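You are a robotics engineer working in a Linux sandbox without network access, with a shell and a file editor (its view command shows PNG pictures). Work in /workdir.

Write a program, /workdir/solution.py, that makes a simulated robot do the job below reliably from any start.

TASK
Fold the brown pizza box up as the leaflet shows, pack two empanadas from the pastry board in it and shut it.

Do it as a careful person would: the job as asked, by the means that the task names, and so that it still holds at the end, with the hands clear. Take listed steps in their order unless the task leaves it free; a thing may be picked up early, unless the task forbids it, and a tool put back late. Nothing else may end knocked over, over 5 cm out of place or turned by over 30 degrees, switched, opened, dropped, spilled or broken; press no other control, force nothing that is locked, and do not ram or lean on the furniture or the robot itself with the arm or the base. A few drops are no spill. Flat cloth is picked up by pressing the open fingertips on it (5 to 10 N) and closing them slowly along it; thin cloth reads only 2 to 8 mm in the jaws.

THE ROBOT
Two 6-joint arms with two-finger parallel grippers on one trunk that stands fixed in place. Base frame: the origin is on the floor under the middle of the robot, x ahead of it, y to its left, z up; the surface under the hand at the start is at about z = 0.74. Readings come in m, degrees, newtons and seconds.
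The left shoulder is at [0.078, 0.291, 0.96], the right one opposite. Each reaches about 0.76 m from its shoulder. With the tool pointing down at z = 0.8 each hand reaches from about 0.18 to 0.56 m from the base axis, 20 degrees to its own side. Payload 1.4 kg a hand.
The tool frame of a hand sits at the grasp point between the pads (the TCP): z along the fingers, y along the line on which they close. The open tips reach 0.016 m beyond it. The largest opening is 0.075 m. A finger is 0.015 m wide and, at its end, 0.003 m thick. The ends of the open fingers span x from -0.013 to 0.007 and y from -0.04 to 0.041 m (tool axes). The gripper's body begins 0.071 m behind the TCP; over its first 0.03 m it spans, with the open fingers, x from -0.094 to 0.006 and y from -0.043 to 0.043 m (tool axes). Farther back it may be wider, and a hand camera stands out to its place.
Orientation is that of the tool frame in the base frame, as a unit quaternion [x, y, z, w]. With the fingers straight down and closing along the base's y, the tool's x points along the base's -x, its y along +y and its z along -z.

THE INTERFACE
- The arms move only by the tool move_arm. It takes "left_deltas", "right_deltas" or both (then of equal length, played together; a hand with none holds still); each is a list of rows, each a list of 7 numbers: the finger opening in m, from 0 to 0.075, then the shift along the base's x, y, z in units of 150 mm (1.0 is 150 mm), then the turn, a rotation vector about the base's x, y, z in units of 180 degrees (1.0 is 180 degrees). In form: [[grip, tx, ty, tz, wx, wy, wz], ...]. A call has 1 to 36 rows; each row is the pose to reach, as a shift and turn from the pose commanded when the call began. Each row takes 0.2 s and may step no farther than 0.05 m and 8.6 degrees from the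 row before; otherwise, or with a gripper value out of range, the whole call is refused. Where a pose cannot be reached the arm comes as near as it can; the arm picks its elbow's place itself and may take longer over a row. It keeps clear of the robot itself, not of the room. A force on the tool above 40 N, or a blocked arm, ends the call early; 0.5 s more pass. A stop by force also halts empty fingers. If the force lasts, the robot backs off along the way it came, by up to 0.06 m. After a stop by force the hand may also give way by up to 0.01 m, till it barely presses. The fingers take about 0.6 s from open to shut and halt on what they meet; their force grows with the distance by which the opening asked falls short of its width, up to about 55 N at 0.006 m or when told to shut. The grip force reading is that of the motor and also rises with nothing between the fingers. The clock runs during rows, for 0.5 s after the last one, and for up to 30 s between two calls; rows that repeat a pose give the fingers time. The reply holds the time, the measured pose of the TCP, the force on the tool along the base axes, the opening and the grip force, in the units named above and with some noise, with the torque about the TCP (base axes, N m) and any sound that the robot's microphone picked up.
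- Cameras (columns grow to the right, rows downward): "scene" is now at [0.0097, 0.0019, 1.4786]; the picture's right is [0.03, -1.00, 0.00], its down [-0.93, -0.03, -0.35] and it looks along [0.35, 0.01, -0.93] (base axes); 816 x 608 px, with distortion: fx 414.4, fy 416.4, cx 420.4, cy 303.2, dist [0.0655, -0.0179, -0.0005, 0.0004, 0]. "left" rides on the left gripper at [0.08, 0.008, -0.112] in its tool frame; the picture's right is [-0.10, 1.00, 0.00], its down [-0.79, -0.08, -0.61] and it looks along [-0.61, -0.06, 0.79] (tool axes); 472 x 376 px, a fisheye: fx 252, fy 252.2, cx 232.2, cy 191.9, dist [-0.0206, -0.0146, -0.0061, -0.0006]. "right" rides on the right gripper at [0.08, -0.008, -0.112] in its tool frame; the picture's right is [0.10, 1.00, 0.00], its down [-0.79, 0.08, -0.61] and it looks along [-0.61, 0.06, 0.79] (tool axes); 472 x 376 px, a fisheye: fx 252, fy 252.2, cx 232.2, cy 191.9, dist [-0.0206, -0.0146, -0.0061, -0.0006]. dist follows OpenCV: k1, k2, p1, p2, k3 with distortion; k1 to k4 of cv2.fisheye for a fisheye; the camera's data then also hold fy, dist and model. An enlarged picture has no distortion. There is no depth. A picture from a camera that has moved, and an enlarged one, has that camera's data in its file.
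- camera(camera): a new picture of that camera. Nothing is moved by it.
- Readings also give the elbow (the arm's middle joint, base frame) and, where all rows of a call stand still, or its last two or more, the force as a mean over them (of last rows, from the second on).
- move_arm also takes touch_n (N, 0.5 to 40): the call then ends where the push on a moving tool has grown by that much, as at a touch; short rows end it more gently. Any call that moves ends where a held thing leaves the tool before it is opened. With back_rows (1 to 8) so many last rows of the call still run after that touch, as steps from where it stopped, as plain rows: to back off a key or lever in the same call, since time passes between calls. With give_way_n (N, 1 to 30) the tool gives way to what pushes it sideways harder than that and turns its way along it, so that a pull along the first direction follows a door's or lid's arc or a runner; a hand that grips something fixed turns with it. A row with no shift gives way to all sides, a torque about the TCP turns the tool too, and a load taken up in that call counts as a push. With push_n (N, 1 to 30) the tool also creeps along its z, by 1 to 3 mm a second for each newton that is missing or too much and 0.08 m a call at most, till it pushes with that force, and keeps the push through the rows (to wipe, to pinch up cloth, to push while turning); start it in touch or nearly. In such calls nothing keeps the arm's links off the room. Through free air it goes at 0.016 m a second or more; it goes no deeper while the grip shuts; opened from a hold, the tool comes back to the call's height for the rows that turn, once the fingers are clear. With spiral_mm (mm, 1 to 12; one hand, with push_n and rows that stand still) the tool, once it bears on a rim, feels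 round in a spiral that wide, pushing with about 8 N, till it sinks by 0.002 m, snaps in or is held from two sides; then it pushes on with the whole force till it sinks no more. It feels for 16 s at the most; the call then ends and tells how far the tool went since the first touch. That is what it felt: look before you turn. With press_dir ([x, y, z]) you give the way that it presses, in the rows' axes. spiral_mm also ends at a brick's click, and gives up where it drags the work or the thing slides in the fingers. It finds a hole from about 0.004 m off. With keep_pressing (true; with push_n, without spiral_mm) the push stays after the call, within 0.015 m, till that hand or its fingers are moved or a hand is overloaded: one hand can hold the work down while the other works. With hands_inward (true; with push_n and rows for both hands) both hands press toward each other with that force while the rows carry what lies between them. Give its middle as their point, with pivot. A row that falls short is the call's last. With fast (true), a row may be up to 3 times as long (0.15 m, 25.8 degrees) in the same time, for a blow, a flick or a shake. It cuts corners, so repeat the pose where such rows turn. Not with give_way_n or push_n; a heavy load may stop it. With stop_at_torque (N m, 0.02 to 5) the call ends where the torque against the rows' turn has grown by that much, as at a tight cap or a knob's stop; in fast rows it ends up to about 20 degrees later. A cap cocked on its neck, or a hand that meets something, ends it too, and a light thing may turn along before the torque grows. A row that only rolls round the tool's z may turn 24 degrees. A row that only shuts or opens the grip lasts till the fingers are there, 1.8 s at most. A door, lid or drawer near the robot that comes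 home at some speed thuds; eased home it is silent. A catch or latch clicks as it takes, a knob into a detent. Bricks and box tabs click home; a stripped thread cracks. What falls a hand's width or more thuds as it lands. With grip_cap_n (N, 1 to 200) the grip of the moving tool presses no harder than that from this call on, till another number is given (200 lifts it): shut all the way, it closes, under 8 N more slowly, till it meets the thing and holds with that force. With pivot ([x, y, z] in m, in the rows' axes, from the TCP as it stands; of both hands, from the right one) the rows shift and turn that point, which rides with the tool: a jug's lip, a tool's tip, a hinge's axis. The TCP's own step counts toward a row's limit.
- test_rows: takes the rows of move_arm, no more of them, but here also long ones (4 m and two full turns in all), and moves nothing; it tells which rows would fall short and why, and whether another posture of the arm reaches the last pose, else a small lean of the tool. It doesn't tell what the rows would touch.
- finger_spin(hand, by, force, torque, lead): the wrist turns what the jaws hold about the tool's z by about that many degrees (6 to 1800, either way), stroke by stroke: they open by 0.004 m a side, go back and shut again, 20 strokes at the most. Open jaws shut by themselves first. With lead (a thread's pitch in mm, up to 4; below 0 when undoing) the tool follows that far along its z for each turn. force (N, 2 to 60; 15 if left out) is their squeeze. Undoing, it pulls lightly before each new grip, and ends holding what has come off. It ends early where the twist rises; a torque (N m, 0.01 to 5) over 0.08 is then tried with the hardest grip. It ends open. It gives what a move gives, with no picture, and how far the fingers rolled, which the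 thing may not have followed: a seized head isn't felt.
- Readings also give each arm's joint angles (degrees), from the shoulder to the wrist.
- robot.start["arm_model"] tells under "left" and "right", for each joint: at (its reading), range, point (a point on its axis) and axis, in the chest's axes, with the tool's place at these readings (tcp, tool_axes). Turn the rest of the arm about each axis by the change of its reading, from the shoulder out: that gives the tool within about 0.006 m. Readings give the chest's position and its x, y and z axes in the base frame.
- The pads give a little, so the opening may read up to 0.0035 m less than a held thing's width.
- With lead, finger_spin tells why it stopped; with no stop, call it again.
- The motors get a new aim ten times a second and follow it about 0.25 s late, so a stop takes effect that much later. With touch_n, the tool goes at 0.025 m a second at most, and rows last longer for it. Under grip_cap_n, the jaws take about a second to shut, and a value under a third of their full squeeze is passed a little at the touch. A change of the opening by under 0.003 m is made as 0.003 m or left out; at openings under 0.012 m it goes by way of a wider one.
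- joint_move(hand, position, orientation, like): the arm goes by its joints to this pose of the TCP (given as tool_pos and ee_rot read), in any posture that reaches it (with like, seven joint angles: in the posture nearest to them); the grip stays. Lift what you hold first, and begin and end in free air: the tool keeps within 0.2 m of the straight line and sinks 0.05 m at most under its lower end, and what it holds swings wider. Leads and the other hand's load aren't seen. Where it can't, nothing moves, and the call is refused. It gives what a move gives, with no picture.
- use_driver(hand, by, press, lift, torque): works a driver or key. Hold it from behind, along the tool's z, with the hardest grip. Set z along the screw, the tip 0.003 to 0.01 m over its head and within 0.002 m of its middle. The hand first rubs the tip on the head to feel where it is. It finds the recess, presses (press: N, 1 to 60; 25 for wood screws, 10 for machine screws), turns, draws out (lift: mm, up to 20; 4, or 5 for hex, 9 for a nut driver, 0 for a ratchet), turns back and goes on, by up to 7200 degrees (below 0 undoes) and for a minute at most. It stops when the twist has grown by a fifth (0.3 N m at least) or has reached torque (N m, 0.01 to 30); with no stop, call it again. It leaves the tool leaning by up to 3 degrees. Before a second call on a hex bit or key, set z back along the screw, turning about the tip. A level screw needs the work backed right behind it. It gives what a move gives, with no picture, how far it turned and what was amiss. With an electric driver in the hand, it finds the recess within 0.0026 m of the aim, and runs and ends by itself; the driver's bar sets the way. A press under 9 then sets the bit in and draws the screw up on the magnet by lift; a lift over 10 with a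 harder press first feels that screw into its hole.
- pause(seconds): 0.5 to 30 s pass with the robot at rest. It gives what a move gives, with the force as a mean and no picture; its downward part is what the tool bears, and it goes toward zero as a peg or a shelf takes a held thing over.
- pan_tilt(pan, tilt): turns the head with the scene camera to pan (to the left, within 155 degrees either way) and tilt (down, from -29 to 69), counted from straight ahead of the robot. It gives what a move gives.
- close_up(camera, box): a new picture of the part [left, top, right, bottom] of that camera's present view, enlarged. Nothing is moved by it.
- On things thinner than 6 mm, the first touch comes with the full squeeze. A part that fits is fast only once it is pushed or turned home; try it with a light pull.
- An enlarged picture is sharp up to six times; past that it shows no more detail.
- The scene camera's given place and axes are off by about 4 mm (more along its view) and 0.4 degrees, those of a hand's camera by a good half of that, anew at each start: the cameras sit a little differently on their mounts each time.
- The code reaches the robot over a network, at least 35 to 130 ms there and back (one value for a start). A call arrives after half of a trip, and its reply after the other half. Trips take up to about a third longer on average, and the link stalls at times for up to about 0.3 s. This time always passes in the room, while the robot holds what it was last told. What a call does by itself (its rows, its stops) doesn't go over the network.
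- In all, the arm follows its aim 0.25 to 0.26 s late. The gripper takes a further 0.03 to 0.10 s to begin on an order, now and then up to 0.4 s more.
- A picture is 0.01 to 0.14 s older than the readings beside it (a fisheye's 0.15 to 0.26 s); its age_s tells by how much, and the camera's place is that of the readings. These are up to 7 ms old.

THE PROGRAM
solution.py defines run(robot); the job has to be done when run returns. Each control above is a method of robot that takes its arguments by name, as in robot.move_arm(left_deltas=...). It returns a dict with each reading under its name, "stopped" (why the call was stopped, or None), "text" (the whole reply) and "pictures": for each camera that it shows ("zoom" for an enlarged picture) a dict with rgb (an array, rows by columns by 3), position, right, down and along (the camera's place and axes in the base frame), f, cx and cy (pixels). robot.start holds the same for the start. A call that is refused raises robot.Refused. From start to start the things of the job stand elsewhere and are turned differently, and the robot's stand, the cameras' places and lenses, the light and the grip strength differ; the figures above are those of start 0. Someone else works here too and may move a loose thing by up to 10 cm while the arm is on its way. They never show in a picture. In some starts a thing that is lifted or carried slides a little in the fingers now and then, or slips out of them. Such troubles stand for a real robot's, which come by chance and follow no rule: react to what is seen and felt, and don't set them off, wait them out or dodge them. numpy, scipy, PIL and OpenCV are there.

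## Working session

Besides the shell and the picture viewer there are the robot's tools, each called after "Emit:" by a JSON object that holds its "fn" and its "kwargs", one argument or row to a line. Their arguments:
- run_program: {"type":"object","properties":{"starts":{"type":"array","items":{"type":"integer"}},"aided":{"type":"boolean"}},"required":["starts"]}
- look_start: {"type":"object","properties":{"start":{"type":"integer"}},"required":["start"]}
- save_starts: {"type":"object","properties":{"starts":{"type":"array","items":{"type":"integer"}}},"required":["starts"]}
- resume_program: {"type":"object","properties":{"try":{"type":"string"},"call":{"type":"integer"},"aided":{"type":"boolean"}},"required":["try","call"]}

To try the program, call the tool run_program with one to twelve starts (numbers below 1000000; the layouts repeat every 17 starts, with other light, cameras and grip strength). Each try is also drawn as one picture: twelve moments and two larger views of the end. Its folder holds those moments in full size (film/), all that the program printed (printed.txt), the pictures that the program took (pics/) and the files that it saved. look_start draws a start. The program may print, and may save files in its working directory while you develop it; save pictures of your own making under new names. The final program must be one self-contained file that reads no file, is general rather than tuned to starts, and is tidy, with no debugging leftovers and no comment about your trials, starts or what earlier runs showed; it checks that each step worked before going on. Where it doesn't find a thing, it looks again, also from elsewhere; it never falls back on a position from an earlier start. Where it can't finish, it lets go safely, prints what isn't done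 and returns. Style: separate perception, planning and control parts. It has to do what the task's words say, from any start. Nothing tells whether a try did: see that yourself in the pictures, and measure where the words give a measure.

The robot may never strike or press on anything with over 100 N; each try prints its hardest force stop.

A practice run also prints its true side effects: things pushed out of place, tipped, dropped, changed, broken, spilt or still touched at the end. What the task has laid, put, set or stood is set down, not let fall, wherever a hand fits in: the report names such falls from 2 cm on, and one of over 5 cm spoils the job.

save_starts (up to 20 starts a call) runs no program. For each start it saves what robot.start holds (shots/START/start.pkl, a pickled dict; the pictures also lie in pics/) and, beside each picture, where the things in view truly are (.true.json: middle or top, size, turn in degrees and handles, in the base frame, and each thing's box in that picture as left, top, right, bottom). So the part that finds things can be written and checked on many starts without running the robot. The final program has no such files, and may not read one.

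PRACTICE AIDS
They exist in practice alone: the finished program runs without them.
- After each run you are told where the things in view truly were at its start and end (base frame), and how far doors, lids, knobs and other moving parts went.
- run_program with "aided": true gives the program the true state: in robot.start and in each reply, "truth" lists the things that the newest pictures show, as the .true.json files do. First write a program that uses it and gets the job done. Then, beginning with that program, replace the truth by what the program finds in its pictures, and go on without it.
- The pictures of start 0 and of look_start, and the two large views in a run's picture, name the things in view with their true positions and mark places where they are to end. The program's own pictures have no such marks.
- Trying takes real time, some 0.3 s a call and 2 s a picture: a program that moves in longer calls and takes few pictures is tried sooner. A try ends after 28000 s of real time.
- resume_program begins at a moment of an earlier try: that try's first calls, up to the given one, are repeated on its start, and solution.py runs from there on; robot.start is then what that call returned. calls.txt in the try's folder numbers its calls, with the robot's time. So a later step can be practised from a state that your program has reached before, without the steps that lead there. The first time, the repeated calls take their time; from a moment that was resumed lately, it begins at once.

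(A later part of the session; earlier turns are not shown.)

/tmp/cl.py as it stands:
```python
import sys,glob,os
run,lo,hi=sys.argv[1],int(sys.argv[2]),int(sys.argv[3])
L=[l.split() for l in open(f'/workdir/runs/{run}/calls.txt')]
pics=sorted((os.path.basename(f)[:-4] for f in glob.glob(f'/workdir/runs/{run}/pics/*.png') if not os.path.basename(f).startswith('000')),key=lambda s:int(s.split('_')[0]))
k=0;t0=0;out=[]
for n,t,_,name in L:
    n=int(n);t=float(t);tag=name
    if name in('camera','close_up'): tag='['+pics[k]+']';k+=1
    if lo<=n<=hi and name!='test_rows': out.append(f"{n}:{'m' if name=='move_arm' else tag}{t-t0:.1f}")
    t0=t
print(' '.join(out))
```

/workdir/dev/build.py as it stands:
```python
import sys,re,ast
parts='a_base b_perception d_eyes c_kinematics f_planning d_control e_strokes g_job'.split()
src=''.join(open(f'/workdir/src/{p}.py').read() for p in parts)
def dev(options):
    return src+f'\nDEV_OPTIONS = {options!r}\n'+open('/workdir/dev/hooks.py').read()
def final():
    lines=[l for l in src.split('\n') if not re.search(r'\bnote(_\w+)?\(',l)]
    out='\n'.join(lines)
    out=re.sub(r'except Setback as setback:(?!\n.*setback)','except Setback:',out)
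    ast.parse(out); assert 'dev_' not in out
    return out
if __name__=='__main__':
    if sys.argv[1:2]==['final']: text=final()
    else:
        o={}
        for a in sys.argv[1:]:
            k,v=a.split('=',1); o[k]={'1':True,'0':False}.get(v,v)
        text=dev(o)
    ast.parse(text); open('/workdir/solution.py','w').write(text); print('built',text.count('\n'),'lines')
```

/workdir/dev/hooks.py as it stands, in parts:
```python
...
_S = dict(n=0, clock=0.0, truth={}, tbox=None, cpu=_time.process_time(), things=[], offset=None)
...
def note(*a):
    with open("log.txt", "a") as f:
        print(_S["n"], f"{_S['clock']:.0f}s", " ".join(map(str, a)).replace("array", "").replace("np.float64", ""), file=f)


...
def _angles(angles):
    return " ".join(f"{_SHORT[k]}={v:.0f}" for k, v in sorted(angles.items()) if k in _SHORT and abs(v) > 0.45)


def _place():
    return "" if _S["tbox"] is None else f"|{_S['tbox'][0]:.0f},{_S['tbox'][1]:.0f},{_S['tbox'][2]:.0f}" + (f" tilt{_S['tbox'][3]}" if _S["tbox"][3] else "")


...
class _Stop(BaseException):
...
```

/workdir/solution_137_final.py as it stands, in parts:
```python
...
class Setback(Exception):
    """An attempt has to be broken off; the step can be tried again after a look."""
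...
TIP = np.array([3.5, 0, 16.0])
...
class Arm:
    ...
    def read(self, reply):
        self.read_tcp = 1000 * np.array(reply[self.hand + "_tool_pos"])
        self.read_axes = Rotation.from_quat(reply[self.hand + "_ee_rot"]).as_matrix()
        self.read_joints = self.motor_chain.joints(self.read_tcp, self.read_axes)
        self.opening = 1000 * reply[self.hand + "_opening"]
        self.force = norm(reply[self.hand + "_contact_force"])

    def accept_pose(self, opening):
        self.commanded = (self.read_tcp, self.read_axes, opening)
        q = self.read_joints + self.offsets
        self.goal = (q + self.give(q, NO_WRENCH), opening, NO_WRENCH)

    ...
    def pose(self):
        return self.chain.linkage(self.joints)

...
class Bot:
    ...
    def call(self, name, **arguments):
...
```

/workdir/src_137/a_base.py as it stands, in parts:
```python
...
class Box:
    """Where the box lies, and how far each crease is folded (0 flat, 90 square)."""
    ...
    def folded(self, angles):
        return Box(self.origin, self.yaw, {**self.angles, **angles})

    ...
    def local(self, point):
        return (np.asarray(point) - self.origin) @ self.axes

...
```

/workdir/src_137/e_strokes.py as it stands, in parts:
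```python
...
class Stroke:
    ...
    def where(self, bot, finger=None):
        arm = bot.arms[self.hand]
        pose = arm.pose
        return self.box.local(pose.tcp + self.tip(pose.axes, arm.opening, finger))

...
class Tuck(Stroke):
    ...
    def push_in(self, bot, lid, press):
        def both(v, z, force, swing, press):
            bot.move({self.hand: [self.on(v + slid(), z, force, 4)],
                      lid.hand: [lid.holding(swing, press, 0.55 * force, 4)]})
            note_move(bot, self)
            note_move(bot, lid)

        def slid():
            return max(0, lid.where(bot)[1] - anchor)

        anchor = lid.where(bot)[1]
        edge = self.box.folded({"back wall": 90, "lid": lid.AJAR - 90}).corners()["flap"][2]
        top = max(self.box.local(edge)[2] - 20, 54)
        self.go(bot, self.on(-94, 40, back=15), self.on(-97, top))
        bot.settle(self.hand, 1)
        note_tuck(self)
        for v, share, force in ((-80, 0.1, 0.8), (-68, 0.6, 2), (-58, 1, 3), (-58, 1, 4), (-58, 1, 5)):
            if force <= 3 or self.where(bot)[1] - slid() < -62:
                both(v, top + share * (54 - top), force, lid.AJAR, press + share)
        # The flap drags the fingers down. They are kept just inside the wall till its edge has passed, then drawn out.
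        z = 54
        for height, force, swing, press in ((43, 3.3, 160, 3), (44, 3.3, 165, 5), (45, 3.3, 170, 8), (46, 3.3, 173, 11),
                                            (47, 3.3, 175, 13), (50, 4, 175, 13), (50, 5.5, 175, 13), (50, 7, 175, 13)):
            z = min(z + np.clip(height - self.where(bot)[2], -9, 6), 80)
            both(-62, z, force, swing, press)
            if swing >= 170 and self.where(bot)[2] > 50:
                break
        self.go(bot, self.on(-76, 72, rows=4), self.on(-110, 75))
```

View /workdir/pics/s.png

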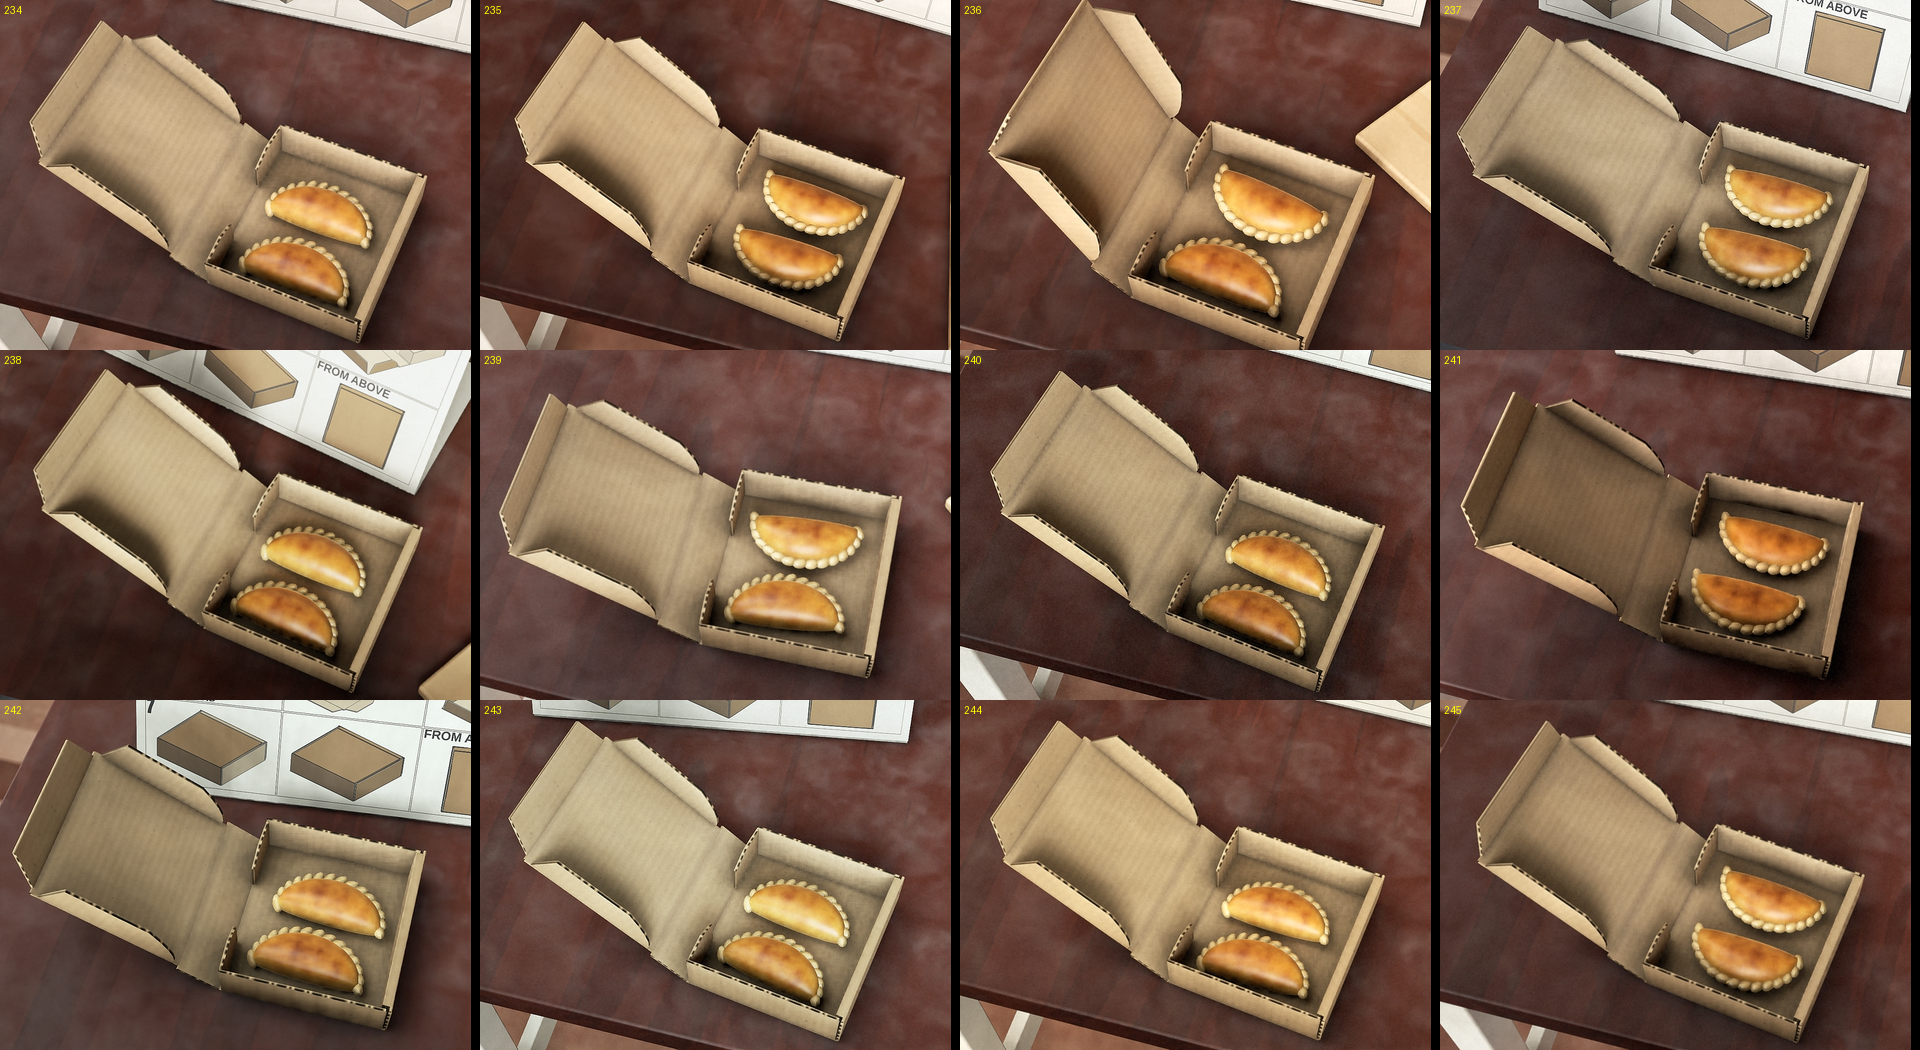

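```bash
cd /workdir && for s in 234 235 236 237 238 239 240 241 242 244 245; do n=$(wc -l < runs/137_start$s/calls.txt); echo -n "$s: "; python3 /tmp/cl.py 137_start$s $((n-52)) $n | sed -E 's/[0-9]+:m//g; s/[0-9]+://g'; done; cat > /tmp/tk.py <<'EOF'
import glob,re,os
fs=sorted(glob.glob('/workdir/runs/*/log.txt'),key=lambda f:int(f.split('/')[-2].split('_')[0]))
for f in fs:
    run=f.split('/')[-2]
    if int(run.split('_')[0])<105: continue
    L=open(f).read().split('\n')
    seqs=[];cur=None
    for l in L:
        if 'STEP shut' in l: cur=[];seqs.append(cur)
        m=re.search(r'(Tuck|LidPush) [lr] tip \[([^\]]*)\] goal \[([^\]]*)\] F \[([^\]]*)\]',l)
        if m and cur is not None: cur.append((m[1],*[list(map(float,m[i].split())) for i in (2,3,4)]))
    for s in seqs:
        idx=[i for i,e in enumerate(s) if e[0]=='Tuck']
        if len(idx)<5: continue
        anchor=s[idx[1]-1][1][1]
        out=[]
        for i in idx[2:-1]:
            slid=max(0,s[i+1][1][1]-anchor) if s[i+1][0]=='LidPush' else 0
            out.append(f"{s[i][1][1]-slid:.0f}/{s[i][1][2]:.0f}({s[i][3][1]:.0f})"+(f"s{slid:.0f}" if slid>2 else ''))
        print(run,' '.join(out))
EOF
python3 /tmp/tk.py
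```

```text
234: 1.0 2.6 1.4 4.8 2.0 2.6 1.1 1.1 1.7 0.9 1.3 1.4 1.3 1.3 1.4 1.3 1.4 1.4 1.4 1.4 1.5 2.2 2.8 2.8 4.0 3.1 [986_zoom]0.1
235: 4.0 [984_right]0.0 1.5 1.0 2.8 1.4 4.9 1.9 2.5 1.1 1.1 1.8 0.9 1.3 1.4 1.4 1.4 1.4 1.4 1.5 1.4 1.3 2.1 2.7 2.8 3.9 3.5 [1035_zoom]0.0
236: 4.0 [1082_right]0.1 1.6 1.0 2.6 1.4 4.0 1.9 2.6 1.3 1.2 1.7 0.9 1.4 1.4 1.3 1.4 1.4 1.4 1.3 1.4 1.4 2.2 2.7 2.8 3.9 3.0 [1134_zoom]0.1
237: 0.9 2.6 1.4 4.7 2.0 2.6 1.1 1.2 1.9 1.0 1.4 1.4 1.4 1.3 1.4 1.4 1.6 1.3 1.4 1.4 1.4 2.2 2.8 2.8 4.3 2.8 [1050_zoom]0.0
238: 3.6 [1051_right]0.1 1.6 2.5 1.4 4.8 2.1 2.7 1.2 1.3 1.8 1.1 1.4 1.4 1.4 1.4 1.4 1.6 1.5 1.4 1.5 1.5 2.2 2.8 3.0 3.7 3.3 [1102_zoom]0.1
239: 3.8 [990_right]0.0 1.5 0.9 2.2 1.4 5.3 2.1 2.6 1.2 1.2 1.8 0.9 1.3 1.6 1.6 1.3 1.3 1.4 1.4 1.4 1.3 2.2 2.8 2.7 3.8 3.1 [1041_zoom]0.1
240: 1.5 1.0 2.5 1.4 4.8 2.0 2.6 1.1 1.1 1.7 0.9 1.4 1.4 1.3 1.3 1.3 1.3 1.3 1.4 1.4 1.4 2.2 2.7 2.7 3.7 3.2 [1105_zoom]0.0
241: 4.5 [937_zoom]0.1 [938_scene]0.2 4.0 [941_right]0.1 1.6 1.0 2.4 1.4 4.8 2.0 2.6 1.3 1.2 1.8 1.0 1.4 1.4 1.4 1.4 1.4 1.5 1.4 2.2 2.8 2.8 4.0 3.2 [988_zoom]0.1
242: 3.7 [1052_right]0.1 1.7 0.9 2.5 1.3 5.2 2.0 2.6 1.1 1.2 1.8 0.9 1.4 1.4 1.5 1.7 1.4 1.4 1.3 1.4 1.3 2.1 2.8 2.8 3.8 3.1 [1103_zoom]0.1
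244: 4.8 2.0 2.6 1.2 1.2 1.8 0.9 1.7 1.5 1.4 1.3 1.4 1.4 1.4 1.4 1.4 1.4 1.4 1.4 1.4 2.2 2.9 2.8 4.0 3.4 [1062_zoom]0.1 [1063_scene]0.9 [1064_zoom]0.2
245: 4.0 [1045_right]0.1 1.6 1.0 2.6 1.4 5.4 2.0 2.6 1.1 1.2 1.8 1.0 1.4 1.4 1.4 1.5 1.4 1.4 1.4 1.4 1.4 2.1 2.7 2.8 4.0 3.2 [1096_zoom]0.0
105_start125 -86/62(1) -78/52(2) -68/46(3) -65/46(4) -61/46(5) -59/47(3) -60/41(3) -64/47(3) -58/46(3) -45/64(3)
105_start126 -88/64(1) -82/54(2) -68/48(3) -64/46(4)s2 -62/47(5) -61/48(3) -62/43(3) -65/42(3) -69/44(3) -49/68(3)
105_start123 -85/57(1) -73/52(2) -62/49(3) -59/49(4) -60/46(3) -62/41(3) -65/44(3) -68/44(3) -68/44(3) -49/75(4)
105_start134 -89/66(1) -83/55(2)s3 -73/45(3)s4 -70/43(4)s5 -65/44(5)s3 -59/46(3) -61/43(3) -66/44(3) -50/66(3)
105_start129 -86/67(1) -79/53(2) -67/46(3)s2 -64/48(4)s2 -57/49(5) -57/46(3) -57/41(3) -64/42(3) -54/60(3)
105_start135 -86/64(1) -78/55(2) -65/47(3) -62/47(4) -59/47(5) -58/46(3) -60/41(3) -65/46(3) -64/49(3) -47/56(3)
105_start130 -88/66(1) -82/56(2) -68/48(3) -61/47(4) -60/46(3) -62/41(3) -64/43(3) -67/44(3) -47/68(3)
105_start128 -88/64(1) -81/55(2) -68/44(3) -67/44(4)s2 -60/45(5) -62/46(3) -62/44(3) -64/43(3) -57/58(3)
105_start131 -87/65(1) -78/55(2) -65/48(3) -63/48(4) -61/48(5) -60/47(3) -62/42(3) -66/42(3) -63/53(3)
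105_start133 -86/61(1) -78/52(2) -64/48(3) -60/48(4) -59/49(3) -62/41(3) -64/43(3) -68/43(3) -68/43(3) -48/76(4)
110_start149 -85/64(1) -78/54(2) -66/47(3) -64/48(4) -60/47(5) -57/46(3) -59/40(3) -64/45(3) -48/64(3)
110_start146 -87/60(1) -78/52(2) -65/45(3) -63/45(4) -60/45(5) -60/47(3) -61/41(3) -64/44(3) -69/45(3) -48/67(3)
110_start152 -84/57(1) -73/53(2) -63/49(3) -59/48(4) -62/43(3) -61/46(3) -66/40(3) -53/66(3)
110_start137 -86/66(1) -78/55(2) -66/47(3) -62/47(4) -61/46(3) -62/39(3) -66/42(3) -53/67(3)
110_start144 -88/67(1) -81/57(2)s3 -71/48(3)s4 -63/49(4)s5 -60/48(5)s4 -58/49(3)s3 -62/37(3) -63/42(3) -67/46(3) -49/71(3)
110_start141 -87/63(1) -79/54(2) -66/46(3) -64/46(4) -60/46(5) -61/43(3) -62/42(3) -65/47(3) -68/44(3) -47/64(3)
110_start136 -86/62(1) -78/54(2) -69/48(3) -66/47(4) -63/47(5) -60/46(3) -62/42(3) -64/47(3) -48/50(3)
110_start151 -86/64(1) -79/54(2) -67/47(3) -67/47(4) -63/46(5) -61/47(3) -61/44(3) -63/45(3) -66/46(3) -48/63(3)
110_start150 -86/65(1) -79/55(2) -68/48(3) -63/47(4) -60/48(5) -59/47(3) -61/41(3) -65/42(3) -67/44(3) -67/44(3) -45/82(4)
110_start138 -87/62(1) -78/53(2) -64/49(3) -60/49(4) -61/44(3) -61/44(3) -64/44(3) -59/54(3)
110_start139 -87/63(1) -80/53(2) -70/47(3) -67/47(4) -61/46(5) -61/47(3) -61/42(3) -64/44(3) -67/45(3) -52/68(3)
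120_start153 -83/59(1) -74/51(2) -64/47(3) -62/47(4) -56/48(5) -56/48(3) -58/43(3) -61/44(3) -65/45(3) -45/66(3)
121_start156 -85/66(1) -77/54(2) -67/48(3) -62/48(4) -60/48(5) -58/47(3) -59/43(3) -63/44(3) -67/45(3) -50/63(3)
121_start163 -88/65(1) -78/56(2) -66/48(3) -63/48(4) -61/49(5) -62/45(3) -62/44(3) -64/45(3) -68/45(3) -51/57(3)
121_start162 -86/64(1) -80/54(2) -70/47(3) -66/45(4) -60/45(5) -62/46(3) -63/44(3) -66/44(3) -66/47(3) -49/66(3)
121_start170 -90/62(1) -82/52(2) -70/44(3)s2 -68/44(4)s2 -62/44(5) -60/46(3) -61/45(3) -63/44(3) -51/64(3)
121_start158 -87/64(1) -81/56(2) -65/48(3)s2 -62/47(4)s3 -62/47(5)s3 -60/49(3) -62/44(3) -65/39(3) -68/42(3) -69/42(3) -45/81(4)
121_start155 -87/63(1) -79/53(2) -65/49(3) -62/49(4) -61/44(3) -62/44(3) -65/44(3) -69/46(3) -49/66(3)
121_start157 -89/65(1) -83/54(2)s3 -70/46(3)s4 -62/48(4)s4 -60/48(5)s4 -60/44(3) -60/44(3) -63/42(3) -67/46(3) -50/68(3)
121_start154 -83/56(1) -74/50(2) -59/46(3) -59/49(3) -61/42(3) -64/44(3) -67/44(3) -47/70(3)
121_start161 -86/63(1) -78/55(2) -67/47(3)s2 -64/46(4)s2 -60/46(5) -59/46(3) -61/44(3) -64/41(3) -67/44(3) -52/63(3)
121_start159 -86/66(1) -79/55(2) -69/48(3) -66/47(4) -59/48(5) -58/48(3) -60/41(3) -63/43(3) -65/44(3) -67/44(3) -45/73(4)
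121_start164 -86/64(1) -75/53(2) -62/49(3) -58/49(4) -60/46(3) -61/42(3) -66/43(3) -69/45(3) -47/66(3)
122_start160 -86/66(1) -78/56(2) -68/49(3) -63/48(4) -61/48(5) -61/48(3) -62/42(3) -66/42(3) -68/43(3)
123_start171 -86/64(1) -76/54(2) -62/48(3) -59/47(4) -61/45(3) -62/42(3) -66/45(3) -67/47(3) -54/64(3)
123_start168 -86/67(1) -76/55(2) -68/48(3) -66/47(4) -61/47(5) -59/42(3) -63/40(3) -66/44(3) -50/65(3)
123_start187 -88/65(1) -81/53(2) -69/46(3)s2 -64/46(4) -59/47(5) -58/48(3) -60/41(3) -63/46(3) -68/46(3) -46/70(3)
123_start175 -87/67(1) -79/54(2) -68/46(3) -65/46(4) -60/46(5) -59/47(3) -60/42(3) -62/46(3) -66/46(3) -49/62(3)
123_start174 -86/66(1) -77/57(2) -63/50(3) -58/50(4) -59/42(3) -61/44(3) -63/44(3) -68/45(3) -50/63(3)
123_start165 -88/62(1) -79/54(2) -67/48(3) -64/47(4) -61/46(5) -61/48(3) -62/42(3) -66/44(3) -48/67(3)
123_start166 -88/63(1) -78/54(2) -67/48(3) -63/47(4) -63/47(5)s2 -62/48(3)s2 -62/44(3) -64/43(3) -68/43(3) -69/43(3) -69/45(4) -69/45(6) -69/48(7)
123_start169 -86/67(1) -78/56(2) -64/48(3) -60/48(4) -61/43(3) -62/43(3) -64/48(3) -69/40(3) -69/44(3) -69/45(4) -68/50(6)
123_start167 -86/67(1) -78/55(2) -69/47(3)s2 -64/47(4)s2 -59/47(5) -59/48(3) -60/44(3) -65/44(3) -50/65(3)
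123_start172 -87/60(1) -78/54(2) -65/49(3) -62/49(4) -61/49(5) -62/42(3) -63/44(3) -65/46(3) -53/64(3)
123_start177 -87/66(1) -79/54(2) -68/47(3) -66/46(4) -60/46(5) -59/46(3) -61/41(3) -65/44(3) -52/64(3)
123_start176 -88/66(1) -81/56(2) -68/47(3) -66/46(4) -62/47(5) -61/47(3) -62/42(3) -65/44(3) -69/44(3) -69/44(3) -46/75(4)
130_start216 -87/60(1) -82/52(2)s2 -70/47(3)s3 -65/46(4)s3 -61/46(5)s3 -60/48(3) -61/44(3) -64/42(3) -68/44(3) -68/44(3) -68/46(4) -68/47(5) -67/48(7)
130_start214 -83/58(1) -74/53(2) -64/49(3) -59/49(4) -57/48(3) -60/41(3) -64/42(3) -67/44(3) -49/66(3)
130_start208 -84/57(1) -72/54(2) -62/50(3) -59/50(4) -60/45(3) -60/42(3) -64/46(3) -66/45(3) -60/54(3)
130_start220 -84/55(1) -74/50(2) -62/49(3) -60/50(4) -60/45(3) -60/43(3) -65/47(3) -65/46(3) -52/64(3)
130_start221 -91/68(1) -87/55(2)s3 -78/44(3)s4 -69/45(4)s4 -60/46(5)s2 -60/46(3) -62/43(3) -65/44(3) -61/52(3)
130_start212 -86/55(1) -74/49(2) -62/46(3) -63/46(4) -64/46(5)s2 -62/48(3) -63/43(3) -66/42(3) -67/42(3) -53/68(3)
```

```bash
cd /workdir && grep -n "^HALF_V\|^WALL\|^CARD\|HALF_V.*=\|LID_LENGTH.*=\|\"flap\"\|\"wall top\"" src/a_base.py | head; cat src/d_control.py | sed -n 1,330p; for r in 133 134 135 136; do ls -d --time-style=full-iso -l runs/${r}_*; done
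```

```text
81:CARD = 3.0
82:HALF_U, HALF_V = 81.5, 76.5     # the floor, to its creases
84:WALL = 43.1                     # a wall, from crease to crease
85:WALL_TOP = 6.6
86:LID_U, LID_LENGTH = 77.3, 142.9
113:        "wall top": Panel("front wall", strip(-119.7, 79, -126.3, 78.6)),
114:        "inner wall": Panel("wall top", strip(-126.3, 78.6, -168.6, 75.9)),
117:        "flap": Panel("lid", strip(262.5, 72.3, 296.3, 60.4)),


# ---------------------------------------------------------------------------------------
# Control: soft arms that follow aims
# ---------------------------------------------------------------------------------------

SHUT = -1.0         # as an opening: squeeze
NO_WRENCH = np.zeros(6)
NO_CAP = 200
LASTING_FORCE = 30      # if it reads more for a while, the robot may ease off by itself


@dataclass
class Aim:
    """A pose for a hand, the force and torque it is to exert there, and the rows it may take."""

    tcp: np.ndarray
    axes: np.ndarray
    opening: float = 0.0
    wrench: np.ndarray = field(default_factory=NO_WRENCH.copy)
    rows: int = 0           # 0: as many as the distance needs
    box: Box = None         # the box's state at that moment, where it differs from the stroke's start


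def easing(rows):
    """Shares of a way, one for each row, that end gently."""
    return np.r_[np.arange(1, rows), rows - np.array([0.45, 0.12, 0])] / rows


class Arm:
    """Knows where a hand really is, and commands beyond an aim by what the joints will lag.

    `goal` is the wanted (joint angles, opening, wrench); `sense` is the way each joint last turned.
    """

    STIFFNESS = 1000.0 * np.array([80, 80, 80, 10, 10, 10])     # N mm for each radian
    FRICTION = np.radians([0.42, 0, 0, 0.6, 0.9, 0.95])
    FRICTION_BY_LOAD = np.radians([0, 0.17, 0.19, 0.5, 0.5, 0])
    SAG = np.radians([0, 0.1, 0.15, 0.1, 0, 0])
    FLEX = np.radians([0.055, 0.055, 0.055, 0.13, 0.13, 0.13])  # for each N m
    PLAY = np.radians([0.2, 0.22, 0.17, 0.2, 0.2, 0.5])
    PLAY_TORQUE = np.array([0.5, 0.7, 0.7, 0.2, 0.2, 0.1])

    def __init__(self, hand, start):
        self.hand = hand
        self.motor_chain = Chain(start, hand)       # as the robot reads itself
        self.chain = copy.copy(self.motor_chain)    # as calibrated
        self.offsets, self.mount = np.zeros(6), np.zeros(6)
        self.sense, self.learned_friction = np.zeros(6), np.zeros((2, 6))
        self.read(start)
        self.accept_pose(min(self.opening, WIDEST))

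    def read(self, reply):
        self.read_tcp = 1000 * np.array(reply[self.hand + "_tool_pos"])
        self.read_axes = Rotation.from_quat(reply[self.hand + "_ee_rot"]).as_matrix()
        self.read_joints = self.motor_chain.joints(self.read_tcp, self.read_axes)
        self.opening = 1000 * reply[self.hand + "_opening"]
        self.force = norm(reply[self.hand + "_contact_force"])

    def accept_pose(self, opening):
        self.commanded = (self.read_tcp, self.read_axes, opening)
        q = self.read_joints + self.offsets
        self.goal = (q + self.give(q, NO_WRENCH), opening, NO_WRENCH)

    def give(self, q, wrench):
        """How far flex and the gears' play take the joints beyond what their motors read."""
        linkage = self.chain.linkage(q)
        torques = 1.05 * linkage.loads() - linkage.torques(wrench) / 1000
        return self.FLEX * torques + self.PLAY * np.tanh(torques / self.PLAY_TORQUE - 1.5 * self.sense)

    @property
    def joints(self):
        q = self.read_joints + self.offsets
        return q + self.give(q, self.goal[2])

    @property
    def pose(self):
        return self.chain.linkage(self.joints)

    @property
    def aim(self):
        linkage = self.chain.linkage(self.goal[0])
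        return Aim(linkage.tcp, linkage.axes, *self.goal[1:])

    @property
    def shape(self):
        return Shape(self.pose, self.opening)

    def slack(self, q):
        """How many degrees the joints are from their limits; the nearly straight elbow counts for less."""
        room = (self.chain.limits + self.offsets[:, None] - q[:, None]) * (-1, 1)
        room[2, 0] /= 3.5
        return np.degrees(room.min())

    def allows(self, q, margin):
        return self.slack(q) > margin

    def headroom(self, wanted):
        """How much of that height the hand can rise straight up from its aim."""
        aim = self.aim
        while wanted > 0 and not self.allows(self.chain.joints(aim.tcp + wanted * Z, aim.axes), 2):
            wanted -= 5
        return max(wanted, 0)

    def pushing(self, q, wrench):
        """The joint angles to command so that the hand, held back at q, exerts the wrench."""
        return q + self.chain.linkage(q).torques(wrench) / self.STIFFNESS if wrench.any() else q

    def shapes(self, q, opening, wrench=NO_WRENCH):
        """The arm as it really is, and as the robot takes it to be when it checks a command against itself."""
        return (Shape(self.chain.linkage(q), opening),
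                Shape(self.motor_chain.linkage(self.pushing(q, wrench) - self.offsets), opening))

    def camera_motion(self):
        """The rigid motion from where the robot reads the hand's camera to where it really is."""
        pose = self.pose
        rotation = pose.axes @ from_rotvec(self.mount[3:]) @ self.read_axes.T
        return rotation, pose.tcp + pose.axes @ self.mount[:3] - rotation @ self.read_tcp

    def calibrate(self, sightings, touches):
        """Fits the joints' offsets, the arm's foot and the camera's mount; False if the data disagree.

        A sighting is (joint angles, TCP, axes) as the camera tells them; a touch is (joint angles, height).
        """
        spread = np.r_[[0.04] * 6, [2.5] * 3, [0.004] * 3, 6, 6, 3]

        def misfits(x):
            found = []
            for q, tcp, axes in sightings:
                pose = self.motor_chain.linkage(q + x[:6])
                found += [tcp - pose.tcp - pose.axes @ x[6:9] - x[12:],
                          170 * to_rotvec(axes @ (pose.axes @ from_rotvec(x[9:12])).T)]
            for q, height in touches:
                pose = self.motor_chain.linkage(q + x[:6])
                found.append([2 * (height - (pose.tcp + pose.axes @ TIP)[2] - x[14])])
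            return np.concatenate(found)

        x = least_squares(lambda x: np.r_[misfits(x), 0.7 * x / spread], np.zeros(15), x_scale=spread,
                          loss="soft_l1", f_scale=2).x
        errors = np.linalg.norm(misfits(x)[:6 * len(sightings)].reshape(-1, 6), axis=1)
        note(self.hand, "offsets", np.degrees(x[:6]), "mount", x[6:9], "foot", x[12:], "misfits", errors, misfits(x)[6 * len(sightings):] / 2)
        if errors.max() > 9:
            del sightings[errors.argmax()]
            return len(sightings) >= 4 and self.calibrate(sightings, touches)
        self.goal = (self.goal[0] + x[:6] - self.offsets, *self.goal[1:])
        self.offsets, self.mount, self.chain.base = x[:6], x[6:12], self.motor_chain.base + x[12:]
        return True

    def path(self, aims, speed, spin):
        """Goals for each row along straight lines through the aims."""
        goals, a, margin = [], self.aim, min(1.5, self.slack(self.goal[0]) - 0.3)
        for b in aims:
            rotation = to_rotvec(b.axes @ a.axes.T)
            length, angle = norm(b.tcp - a.tcp), np.degrees(norm(rotation))
            rows = b.rows or max(1, int(np.ceil(5 * max(length / speed, angle / spin) - 1e-6)))
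            gentle = b is aims[-1] and not b.rows and max(length / 8, angle / 1.7) > rows
            for t in easing(rows) if gentle else np.arange(1, rows + 1) / rows:
                q = self.chain.joints(a.tcp + t * (b.tcp - a.tcp), from_rotvec(t * rotation) @ a.axes)
                if not self.allows(q, margin):
                    raise NoWay(f"the {self.hand} hand cannot reach")
                opening = b.opening if SHUT in (a.opening, b.opening) else a.opening + t * (b.opening - a.opening)
                goals.append((q, opening, a.wrench + t * (b.wrench - a.wrench)))
            a = b
        return goals

    def command(self, goal):
        """Makes this the goal; returns the (TCP, axes, opening) to ask of the robot for it."""
        q, opening, wrench = goal
        self.sense = np.clip(self.sense + (q - self.goal[0]) / np.radians(0.05), -1, 1)
        self.goal = goal
        friction = (self.FRICTION + self.FRICTION_BY_LOAD * np.abs(self.chain.linkage(q).loads())
                    + np.where(self.sense > 0, *self.learned_friction))
        q = self.pushing(q, wrench) - self.offsets - self.give(q, wrench) - self.SAG + friction * self.sense
        q[3:] = np.clip(q[3:], *(self.motor_chain.limits[3:] + [0.005, -0.005]).T)
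        asked = self.motor_chain.linkage(q)
        return asked.tcp, asked.axes, float(np.clip(opening, 0, WIDEST))

    def learn(self):
        """Corrects the friction terms by what the free hand falls short; False if it is on its aim."""
        pose, aim = self.pose, self.aim
        if norm(pose.tcp - aim.tcp) < 1.2 and norm(to_rotvec(pose.axes @ aim.axes.T)) < 0.012:
            return False
        for j, error in enumerate(self.goal[0] - self.joints):
            least = np.radians((0.08, 0.08, 0.1, 0.15, 0.15, 0.3)[j])
            if abs(error) > least:
                if abs(self.sense[j]) == 1:
                    terms = self.learned_friction[int(self.sense[j] < 0)]
                    terms[j] = np.clip(terms[j] + 0.8 * error * self.sense[j], -0.012, 0.02)
                if error * self.sense[j] > 0 or abs(error) > 2 * least:
                    self.sense[j] = np.sign(error)
        return True


class Bot:
    """Both arms, and the line to the robot."""

    def __init__(self, robot):
        self.robot = robot
        self.arms = {hand: Arm(hand, robot.start) for hand in HANDS}
        self.clicks = 0
        self.astray = set()     # the hands whose command is only roughly known

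    def call(self, name, **arguments):
        try:
            reply = getattr(self.robot, name)(**arguments)
        except self.robot.Refused as refusal:
            raise NoWay(f"{name} was refused: {refusal}") from refusal
        if "left_tool_pos" in reply:
            for arm in self.arms.values():
                arm.read(reply)
        self.clicks += sum(line.count("click") for line in reply["text"].splitlines() if line.startswith("heard"))
        return reply

    def move(self, aims, speed=150, spin=25, cap=None):
        """Takes each hand through its aims. False if something slipped from the fingers on the way."""
        return self.play({hand: self.arms[hand].path(aims[hand], speed, spin) for hand in aims}, cap)

    def play(self, paths, cap=None):
        before = {hand: (arm.goal, arm.sense) for hand, arm in self.arms.items()}
        commands, short = self._commands(paths), False
        for first in range(0, len(next(iter(commands.values()))), 36):
            batch = {hand: poses[first:first + 36] for hand, poses in commands.items()}
            arguments = {f"{hand}_deltas": self._rows(hand, poses) for hand, poses in batch.items()}
            try:
                verdict = self.call("test_rows", **arguments)["text"]
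                if "short" in verdict:
                    raise NoWay(verdict)
                reply = self.call("move_arm", **arguments, **({"grip_cap_n": cap} if cap else {}))
            except NoWay:
                for hand in paths:
                    arm = self.arms[hand]
                    arm.goal, arm.sense = before[hand] if first == 0 else ((arm.joints, *arm.goal[1:]), arm.sense)
                raise
            if reply["stopped"]:
                return self._stopped(reply["stopped"], paths)
            short |= "short" in reply["text"]
            for hand, poses in batch.items():
                self.arms[hand].commanded = poses[-1]
        self._check_presses(paths)
        if short:
            self.astray.update(paths)
            raise NoWay("a hand fell short")
        return True

    def settle(self, hand, rounds=3):
        arm = self.arms[hand]
        for _ in range(rounds):
            if arm.learn():
                self.play({hand: [arm.goal] * 2})

    def pin_down(self, hand):
        """Gives a hand in free air its command outright, if that is in doubt."""
        arm = self.arms[hand]
        tcp, axes, _ = arm.commanded
        if hand in self.astray or norm(arm.pose.tcp - arm.aim.tcp) > 18:
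            note("PIN", hand, arm.pose.tcp - arm.aim.tcp)
            with suppress(NoWay):
                self.call("joint_move", hand=hand, position=(tcp / 1000).tolist(),
                          orientation=Rotation.from_matrix(axes).as_quat().tolist())
                self.astray.discard(hand)

    def _commands(self, paths):
        """The poses to ask for, as many for each hand, in steps that the robot accepts."""
        commands = {hand: [self.arms[hand].commanded] for hand in paths}
        for row in range(max(map(len, paths.values()))):
            steps = {hand: (commands[hand][-1], self.arms[hand].command(path[min(row, len(path) - 1)]))
                     for hand, path in paths.items()}
            turns = {hand: to_rotvec(b[1] @ a[1].T) for hand, (a, b) in steps.items()}
            parts = 1 + int(max(max(norm(b[0] - a[0]) / 48, np.degrees(norm(turns[hand])) / 8.3)
                                for hand, (a, b) in steps.items()))
            for hand, (a, b) in steps.items():
                commands[hand] += [(a[0] + t * (b[0] - a[0]), from_rotvec(t * turns[hand]) @ a[1], b[2])
                                   for t in np.arange(1, parts + 1) / parts]
        return {hand: poses[1:] for hand, poses in commands.items()}

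    def _rows(self, hand, poses):
        tcp, axes, _ = self.arms[hand].commanded
        return [[opening / 1000, *((p - tcp) / 150).tolist(), *(to_rotvec(r @ axes.T) / np.pi).tolist()]
                for p, r, opening in poses]

    def _check_presses(self, hands):
        hard = [hand for hand in hands if self.arms[hand].force > LASTING_FORCE + 1]
        if hard:
            note("hard", [self.arms[hand].force for hand in hard])
            self.call("pause", seconds=0.5)
            eased = [hand for hand in hard if self.arms[hand].force < LASTING_FORCE / 2]
            if eased:
                self._restart(eased)
                raise Setback("the robot eased a press off")

    def _stopped(self, reason, paths):
        note("STOP", reason)
        pressing = {hand: [arm.goal] * 3 for hand, arm in self.arms.items() if hand not in paths and arm.goal[2].any()}
        slipped = "held thing" in reason
        self._restart(HANDS, slipped)
        if not slipped:
            raise Setback(reason)
        if pressing:
            self.play(pressing)
        return False

    def _restart(self, hands, slipped=False):
        """The robot has made these hands' measured poses their commands."""
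        for hand in hands:
            arm = self.arms[hand]
            wanted, opening = arm.goal[1], np.clip(arm.opening, 0, WIDEST)
            arm.accept_pose(opening if slipped else SHUT if wanted == SHUT else max(wanted, opening))
            self.astray.add(hand)
drwxr-xr-x 5 agent agent 4096 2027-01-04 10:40:25.833567831 +0000 runs/133_start225
drwxr-xr-x 5 agent agent 4096 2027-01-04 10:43:54.925576650 +0000 runs/134_start225
drwxr-xr-x 4 agent agent 4096 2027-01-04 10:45:14.093579989 +0000 runs/135_start225
drwxr-xr-x 5 agent agent 4096 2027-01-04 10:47:27.305585608 +0000 runs/136_start225
```

```bash
cd /workdir && python3 - <<'EOF'
p='src/e_strokes.py'
s=open(p).read()
old=s[s.index("        for v, share, force in ((-80, 0.1, 0.8)"):s.index("        for height, force, swing, press in ((43")]
new='''        for z in (54, 60, 66):      # fingers that stop short have caught on the wall's rim, and try again higher
            for v, share, force in ((-80, 0.1, 0.8), (-68, 0.6, 2), (-58, 1, 3), (-58, 1, 4), (-58, 1, 5)):
                if force <= 3 or self.where(bot)[1] - slid() < -62:
                    both(v, top + share * (z - top), force, lid.AJAR, press + share)
            if self.where(bot)[1] - slid() > -69:
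                break
            both(-92, top, 0, lid.AJAR, press)
        else:
            raise Setback("the flap stays outside the front wall")
        # The flap drags the fingers down. They are kept just inside the wall till its edge has passed, then drawn out.
'''
s=s.replace(old,new); open(p,'w').write(s)
EOF
grep -n "what" src/g_job.py | head -5; python3 dev/build.py truth=0 "stop=side"
```

```text
8:    """A part of the job: when it is done, which strokes may do it, and what they should leave.
20:        self.upset = None       # what broke the last attempt off
71:        self.what, self.sign, self.panel = f"raise the {side} side", SIDES[side], side + " side"
97:        self.what, self.side, self.end = f"fold the {side} {end} ear in", side, end
125:        self.what, self.sign, self.panel = f"straighten the {side} side", SIDES[side], side + " side"
built 3150 lines
```

Emit:
{"fn": "run_program", "kwargs": {
  "starts": [243],
  "aided": true
}}

```text
start 243: the program ran to its end; ended at 165 s after 136 calls; force stops 0; side effects: none; picture: runs/138_start243/film.png
truly, at the start (base frame, m): brown pizza box middle [0.465, 0.065, 0.741], turned -13.0 degrees; empanada middle [0.547, -0.222, 0.769], turned -75.0 degrees; brown pizza box inside top [0.466, 0.067, 0.743], turned -13.0 degrees; empanada middle [0.639, -0.206, 0.769], turned -87.0 degrees; brown pizza box inner wall middle [0.432, -0.079, 0.741], turned to 0.0 degrees (shut 90.0, open 0.0); brown pizza box left lid wing middle [0.418, 0.275, 0.741], turned to 0.0 degrees (shut 90.0, open 0.0); brown pizza box wall top middle [0.438, -0.055, 0.741], turned to -0.0 degrees (shut 90.0, open 0.0); brown pizza box lid flap middle [0.529, 0.338, 0.741], turned to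 0.0 degrees (shut 90.0, open 0.0); new sieve middle [0.51, -0.46, 0.786], turned -90.0 degrees; brown pizza box left front ear middle [0.342, -0.009, 0.741], turned to -0.0 degrees (shut 90.0, open 0.0); brown pizza box front wall middle [0.443, -0.031, 0.741], turned to -0.0 degrees (shut 90.0, open 0.0); ring nut middle [0.41, -0.49, 0.75], turned 180.0 degrees; pastry board middle [0.593, -0.214, 0.747], turned -80.0 degrees; brown pizza box lid middle [0.509, 0.252, 0.741], turned to 0.0 degrees (shut 90.0, open 0.0); rusty sieve middle [0.62, -0.38, 0.786], turned -90.0 degrees; brown pizza box right front ear middle [0.543, -0.056, 0.741], turned to -0.0 degrees (shut 90.0, open 0.0)
truly, at the end (base frame, m): brown pizza box middle [0.467, 0.085, 0.742], turned 12.0 degrees; empanada middle [0.547, -0.222, 0.769], turned -75.0 degrees; brown pizza box inside top [0.466, 0.087, 0.743], turned 12.0 degrees; empanada middle [0.639, -0.206, 0.769], turned -87.0 degrees; ring nut middle [0.41, -0.49, 0.75], turned 180.0 degrees; brown pizza box lid flap middle [0.409, 0.359, 0.742], turned to 0.1 degrees (shut 90.0, open 0.0); brown pizza box left lid wing middle [0.335, 0.256, 0.742], turned to 0.1 degrees (shut 90.0, open 0.0); new sieve middle [0.51, -0.46, 0.786], turned -90.0 degrees; brown pizza box lid middle [0.427, 0.272, 0.742], turned to -0.0 degrees (shut 90.0, open 0.0); brown pizza box right lid wing middle [0.518, 0.294, 0.742], turned to 0.1 degrees (shut 90.0, open 0.0); brown pizza box left back ear middle [0.346, 0.159, 0.742], turned to 0.0 degrees (shut 90.0, open 0.0); brown pizza box back wall middle [0.447, 0.181, 0.742], turned to 0.0 degrees (shut 90.0, open 0.0); rusty sieve middle [0.62, -0.38, 0.786], turned -90.0 degrees; brown pizza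 box right back ear middle [0.547, 0.202, 0.742], turned to 0.0 degrees (shut 90.0, open 0.0)
truly, parts that move: brown pizza box inner wall turns from 90 (shut) to 0 (open) degrees: 0 at the start, 0 to 0.1 on the way, 0.1 at the end; brown pizza box left lid wing turns from 90 (shut) to 0 (open) degrees: 0 at the start, 0 to 0.1 on the way, 0.1 at the end; brown pizza box wall top turns from 90 (shut) to 0 (open) degrees: -0 at the start, -0.1 to -0 on the way, -0.1 at the end; brown pizza box lid flap turns from 90 (shut) to 0 (open) degrees: 0 at the start, 0 to 0.1 on the way, 0.1 at the end; brown pizza box left front ear turns from 90 (shut) to 0 (open) degrees: -0 at the start, -0 to -0 on the way, 0 at the end; brown pizza box front wall turns from 90 (shut) to 0 (open) degrees: -0 at the start, -0 to -0 on the way, 0 at the end; brown pizza box lid turns from 90 (shut) to 0 (open) degrees: 0 at the start, 0 to 0 on the way, -0 at the end; brown pizza box right front ear turns from 90 (shut) to 0 (open) degrees: -0 at the start, -0 to -0 on the way, 0 at the end
```

```bash
cd /workdir && ls runs/138_start243 && cut -c1-260 runs/138_start243/log.txt | tail -32; cat > /tmp/do.py <<'EOF'
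job.steps = job.steps[-1:]
ang = {k: 90 for k in ("near side", "far side", "near front ear", "far front ear", "near back ear", "far back ear", "front wall", "wall top", "inner wall", "near wing", "far wing")}
ang.update({"flap": 70, "back wall": 90, "lid": 66})
job.box = job.box.folded(ang)
job.bot.call("camera", camera="right"); job.bot.call("camera", camera="left"); job.bot.call("camera", camera="scene")
job.bot.call("close_up", camera="scene", box=[300, 170, 440, 280])
note("TRUE", _angles(_S["fresh"]), _place())
job.box = Box((*_S["tbox"][:2], 740.0), _S["tbox"][2]).folded(ang)
for hand, arm in job.bot.arms.items():
    arm.accept_pose(0.0)
    note(hand, "tip", job.box.local(arm.pose.tcp + arm.pose.axes @ TIP), arm.force)
raise _Stop()
EOF
grep -n "class Box" -A32 src/a_base.py | head -60
```

```text
calls.txt
ck_136.pkl
film
film.png
log.txt
pics
printed.txt
solution.py
views
33 51s sighting left 77 [0.4 2.1 0.2] [ 8.8 11.6  3.1]
36 54s sighting left 130 [-0.1  2.5  0.1] [ 9.1 13.6  7.9]
41 58s sighting left 126 [0.3 2.7 0.7] [ 6.9 15.7  7.9]
46 63s sighting left 138 [0.5 2.8 0.6] [10.5 17.8 12.2]
51 68s sighting left 139 [ 0.5  2.9 -0.4] [ 7.  16.8  6.6]
56 72s sighting left 224 [-1.5  1.8  0.4] [ 6.2  9.8 10.6]
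61 77s sighting left 117 [-1.2  2.4  0.9] [ 6.1 10.2 11.6]
64 82s LOOK [466.9  92.1  12.3]  err[-0.1  7.1  0.3]
64 82s left offsets [ 1.  -1.5 -0.1  4.  -1.3 -0.5] mount [0.6 1.7 0.5] foot [14.3  4.4 -5.5] misfits [3.1 1.6 3.6 2.3 2.2 2.9 2.5] []
67 86s GLANCE LEFT [466.6  90.8  11.9]  err[-0.4  5.8 -0.1]
69 89s    Hold l tip [-62.   57.7   3.3] goal [-60  60   3] F [ 0  0 -6] R11 o0  |467,85,12
69 89s left offsets [ 1.  -1.6 -0.   4.  -1.3 -0.6] mount [0.6 1.7 0. ] foot [14.4  4.3 -6.2] misfits [3.1 1.6 3.5 2.3 2.1 2.9 2.5] [-0.]
74 94s GLANCE LEFT [470.6  92.6  12.5]  err[3.6 7.6 0.5]
76 97s    Hold l tip [48.3 18.   2.8] goal [50 20  3] F [ 0  0 -6] R14 o0  |467,85,12
76 97s left offsets [ 1.  -1.5 -0.   3.9 -1.3 -0.6] mount [ 0.6  1.7 -0. ] foot [14.3  4.3 -5.9] misfits [3.1 1.6 3.5 2.4 2.1 2.9 2.5] [-0. -0.]
85 110s sighting right 140 [ 0.9 -1.5  1.6] [ 4.6 11.1  3.4]
90 113s sighting right 127 [ 0.8 -1.8  2. ] [ 8.  14.7  7.2]
95 118s sighting right 141 [ 0.7 -1.8  1. ] [7.9 8.2 8.2]
100 122s sighting right 143 [ 0.4 -1.3  1. ] [6.8 4.9 2.8]
105 126s sighting right 159 [ 0.1 -1.3  1.5] [7.8 5.8 4.7]
110 129s sighting right 216 [ 0.9 -2.   1.5] [5.8 5.4 3. ]
115 134s sighting right 97 [ 0.9 -1.7  1. ] [3.6 1.  7.9]
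120 142s LOOK [466.9  91.8  12.3]  err[-0.1  6.8  0.3]
120 142s right offsets [ 0.1 -1.2  1.2 -1.4  0.2  1.4] mount [-3.1  0.1  0.2] foot [3.7 5.7 1.1] misfits [1.7 4.1 1.6 3.5 1.4 2.8 4.1] []
123 146s GLANCE RIGHT [465.9  93.6  12.8]  err[-1.1  8.6  0.8]
125 149s    Hold r tip [-60.8 -58.7   2.2] goal [-60 -60   3] F [ 0  0 -6] R9 o0  |467,85,12
125 149s right offsets [ 0.1 -1.1  1.  -1.3  0.2  1.4] mount [-3.1  0.1  0.7] foot [3.5 5.4 1.5] misfits [1.7 4.1 1.7 3.5 1.4 2.8 4.1] [0.1]
130 154s GLANCE RIGHT [466.1  91.1  12.9]  err[-0.9  6.1  0.9]
132 157s    Hold r tip [ 48.8 -19.    2.7] goal [ 50 -20   3] F [ 0  0 -6] R10 o0  |467,85,12
132 157s right offsets [ 0.1 -1.1  1.  -1.3  0.2  1.4] mount [-3.1  0.1  0.7] foot [3.5 5.4 1.5] misfits [1.7 4.1 1.7 3.5 1.4 2.8 4.1] [0. 0.]
136 165s STEP raise the far side box [466.9  91.8  12.3]  TRUE  |467,85,12
136 165s STOPPED
145:class Box:
146-    """Where the box lies, and how far each crease is folded (0 flat, 90 square)."""
147-
148-    def __init__(self, origin, yaw, angles=None):
149-        self.origin = np.array(origin, float)
150-        self.yaw = float(yaw)
151-        self.axes = turn(Z, yaw)
152-        self.angles = {**dict.fromkeys(PANELS, 0.0), **(angles or {})}
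153-        self._frames = None
154-
155-    def placed(self, x, y, yaw):
156-        return Box((x, y, self.origin[2]), yaw, self.angles)
157-
158-    def folded(self, angles):
159-        return Box(self.origin, self.yaw, {**self.angles, **angles})
160-
161-    @property
162-    def place(self):
163-        return np.array([*self.origin[:2], self.yaw])
164-
165-    @property
166-    def swing(self):
167-        return self.angles["back wall"] + self.angles["lid"]
168-
169-    def way_to(self, goal):
170-        """About how far the card has to move to lie like the goal."""
171-        return norm((goal.place - self.place) * (1, 1, 2.5))
172-
173-    def point(self, local):
174-        return self.origin + np.asarray(local, float) @ self.axes.T
175-
176-    def local(self, point):
177-        return (np.asarray(point) - self.origin) @ self.axes
```

```bash
cd /workdir && cat > /tmp/do.py <<'EOF'
job.steps = job.steps[-1:]
ang = dict.fromkeys(("near side", "far side", "near front ear", "far front ear", "near back ear", "far back ear", "front wall", "wall top", "inner wall", "near wing", "far wing"), 90)
ang.update({"flap": 70, "back wall": 90, "lid": 66})
job.bot.call("camera", camera="right"); job.bot.call("close_up", camera="right", box=[140, 110, 330, 260]); job.bot.call("camera", camera="left"); job.bot.call("camera", camera="scene")
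note("TRUE", _angles(_S["truth"]), _place())
job.box = Box((*(_S["tbox"][:2] + (0, 7)), 740.0), _S["tbox"][2] + 0.5).folded(ang)
for hand, arm in job.bot.arms.items():
    arm.accept_pose(0.0)
    note(hand, "tip", job.box.local(arm.pose.tcp + arm.pose.axes @ TIP), arm.force)
raise _Stop()
EOF
python3 dev/build.py truth=0 resume=/workdir/runs/138_start243/ck_136.pkl "do=$(cat /tmp/do.py)"; grep -o "resume[^,]*," runs/136_start225/solution.py | head -2
```

```text
built 3150 lines
resume': '/workdir/runs/130_start208/ck_265.pkl',
resume=None,
```

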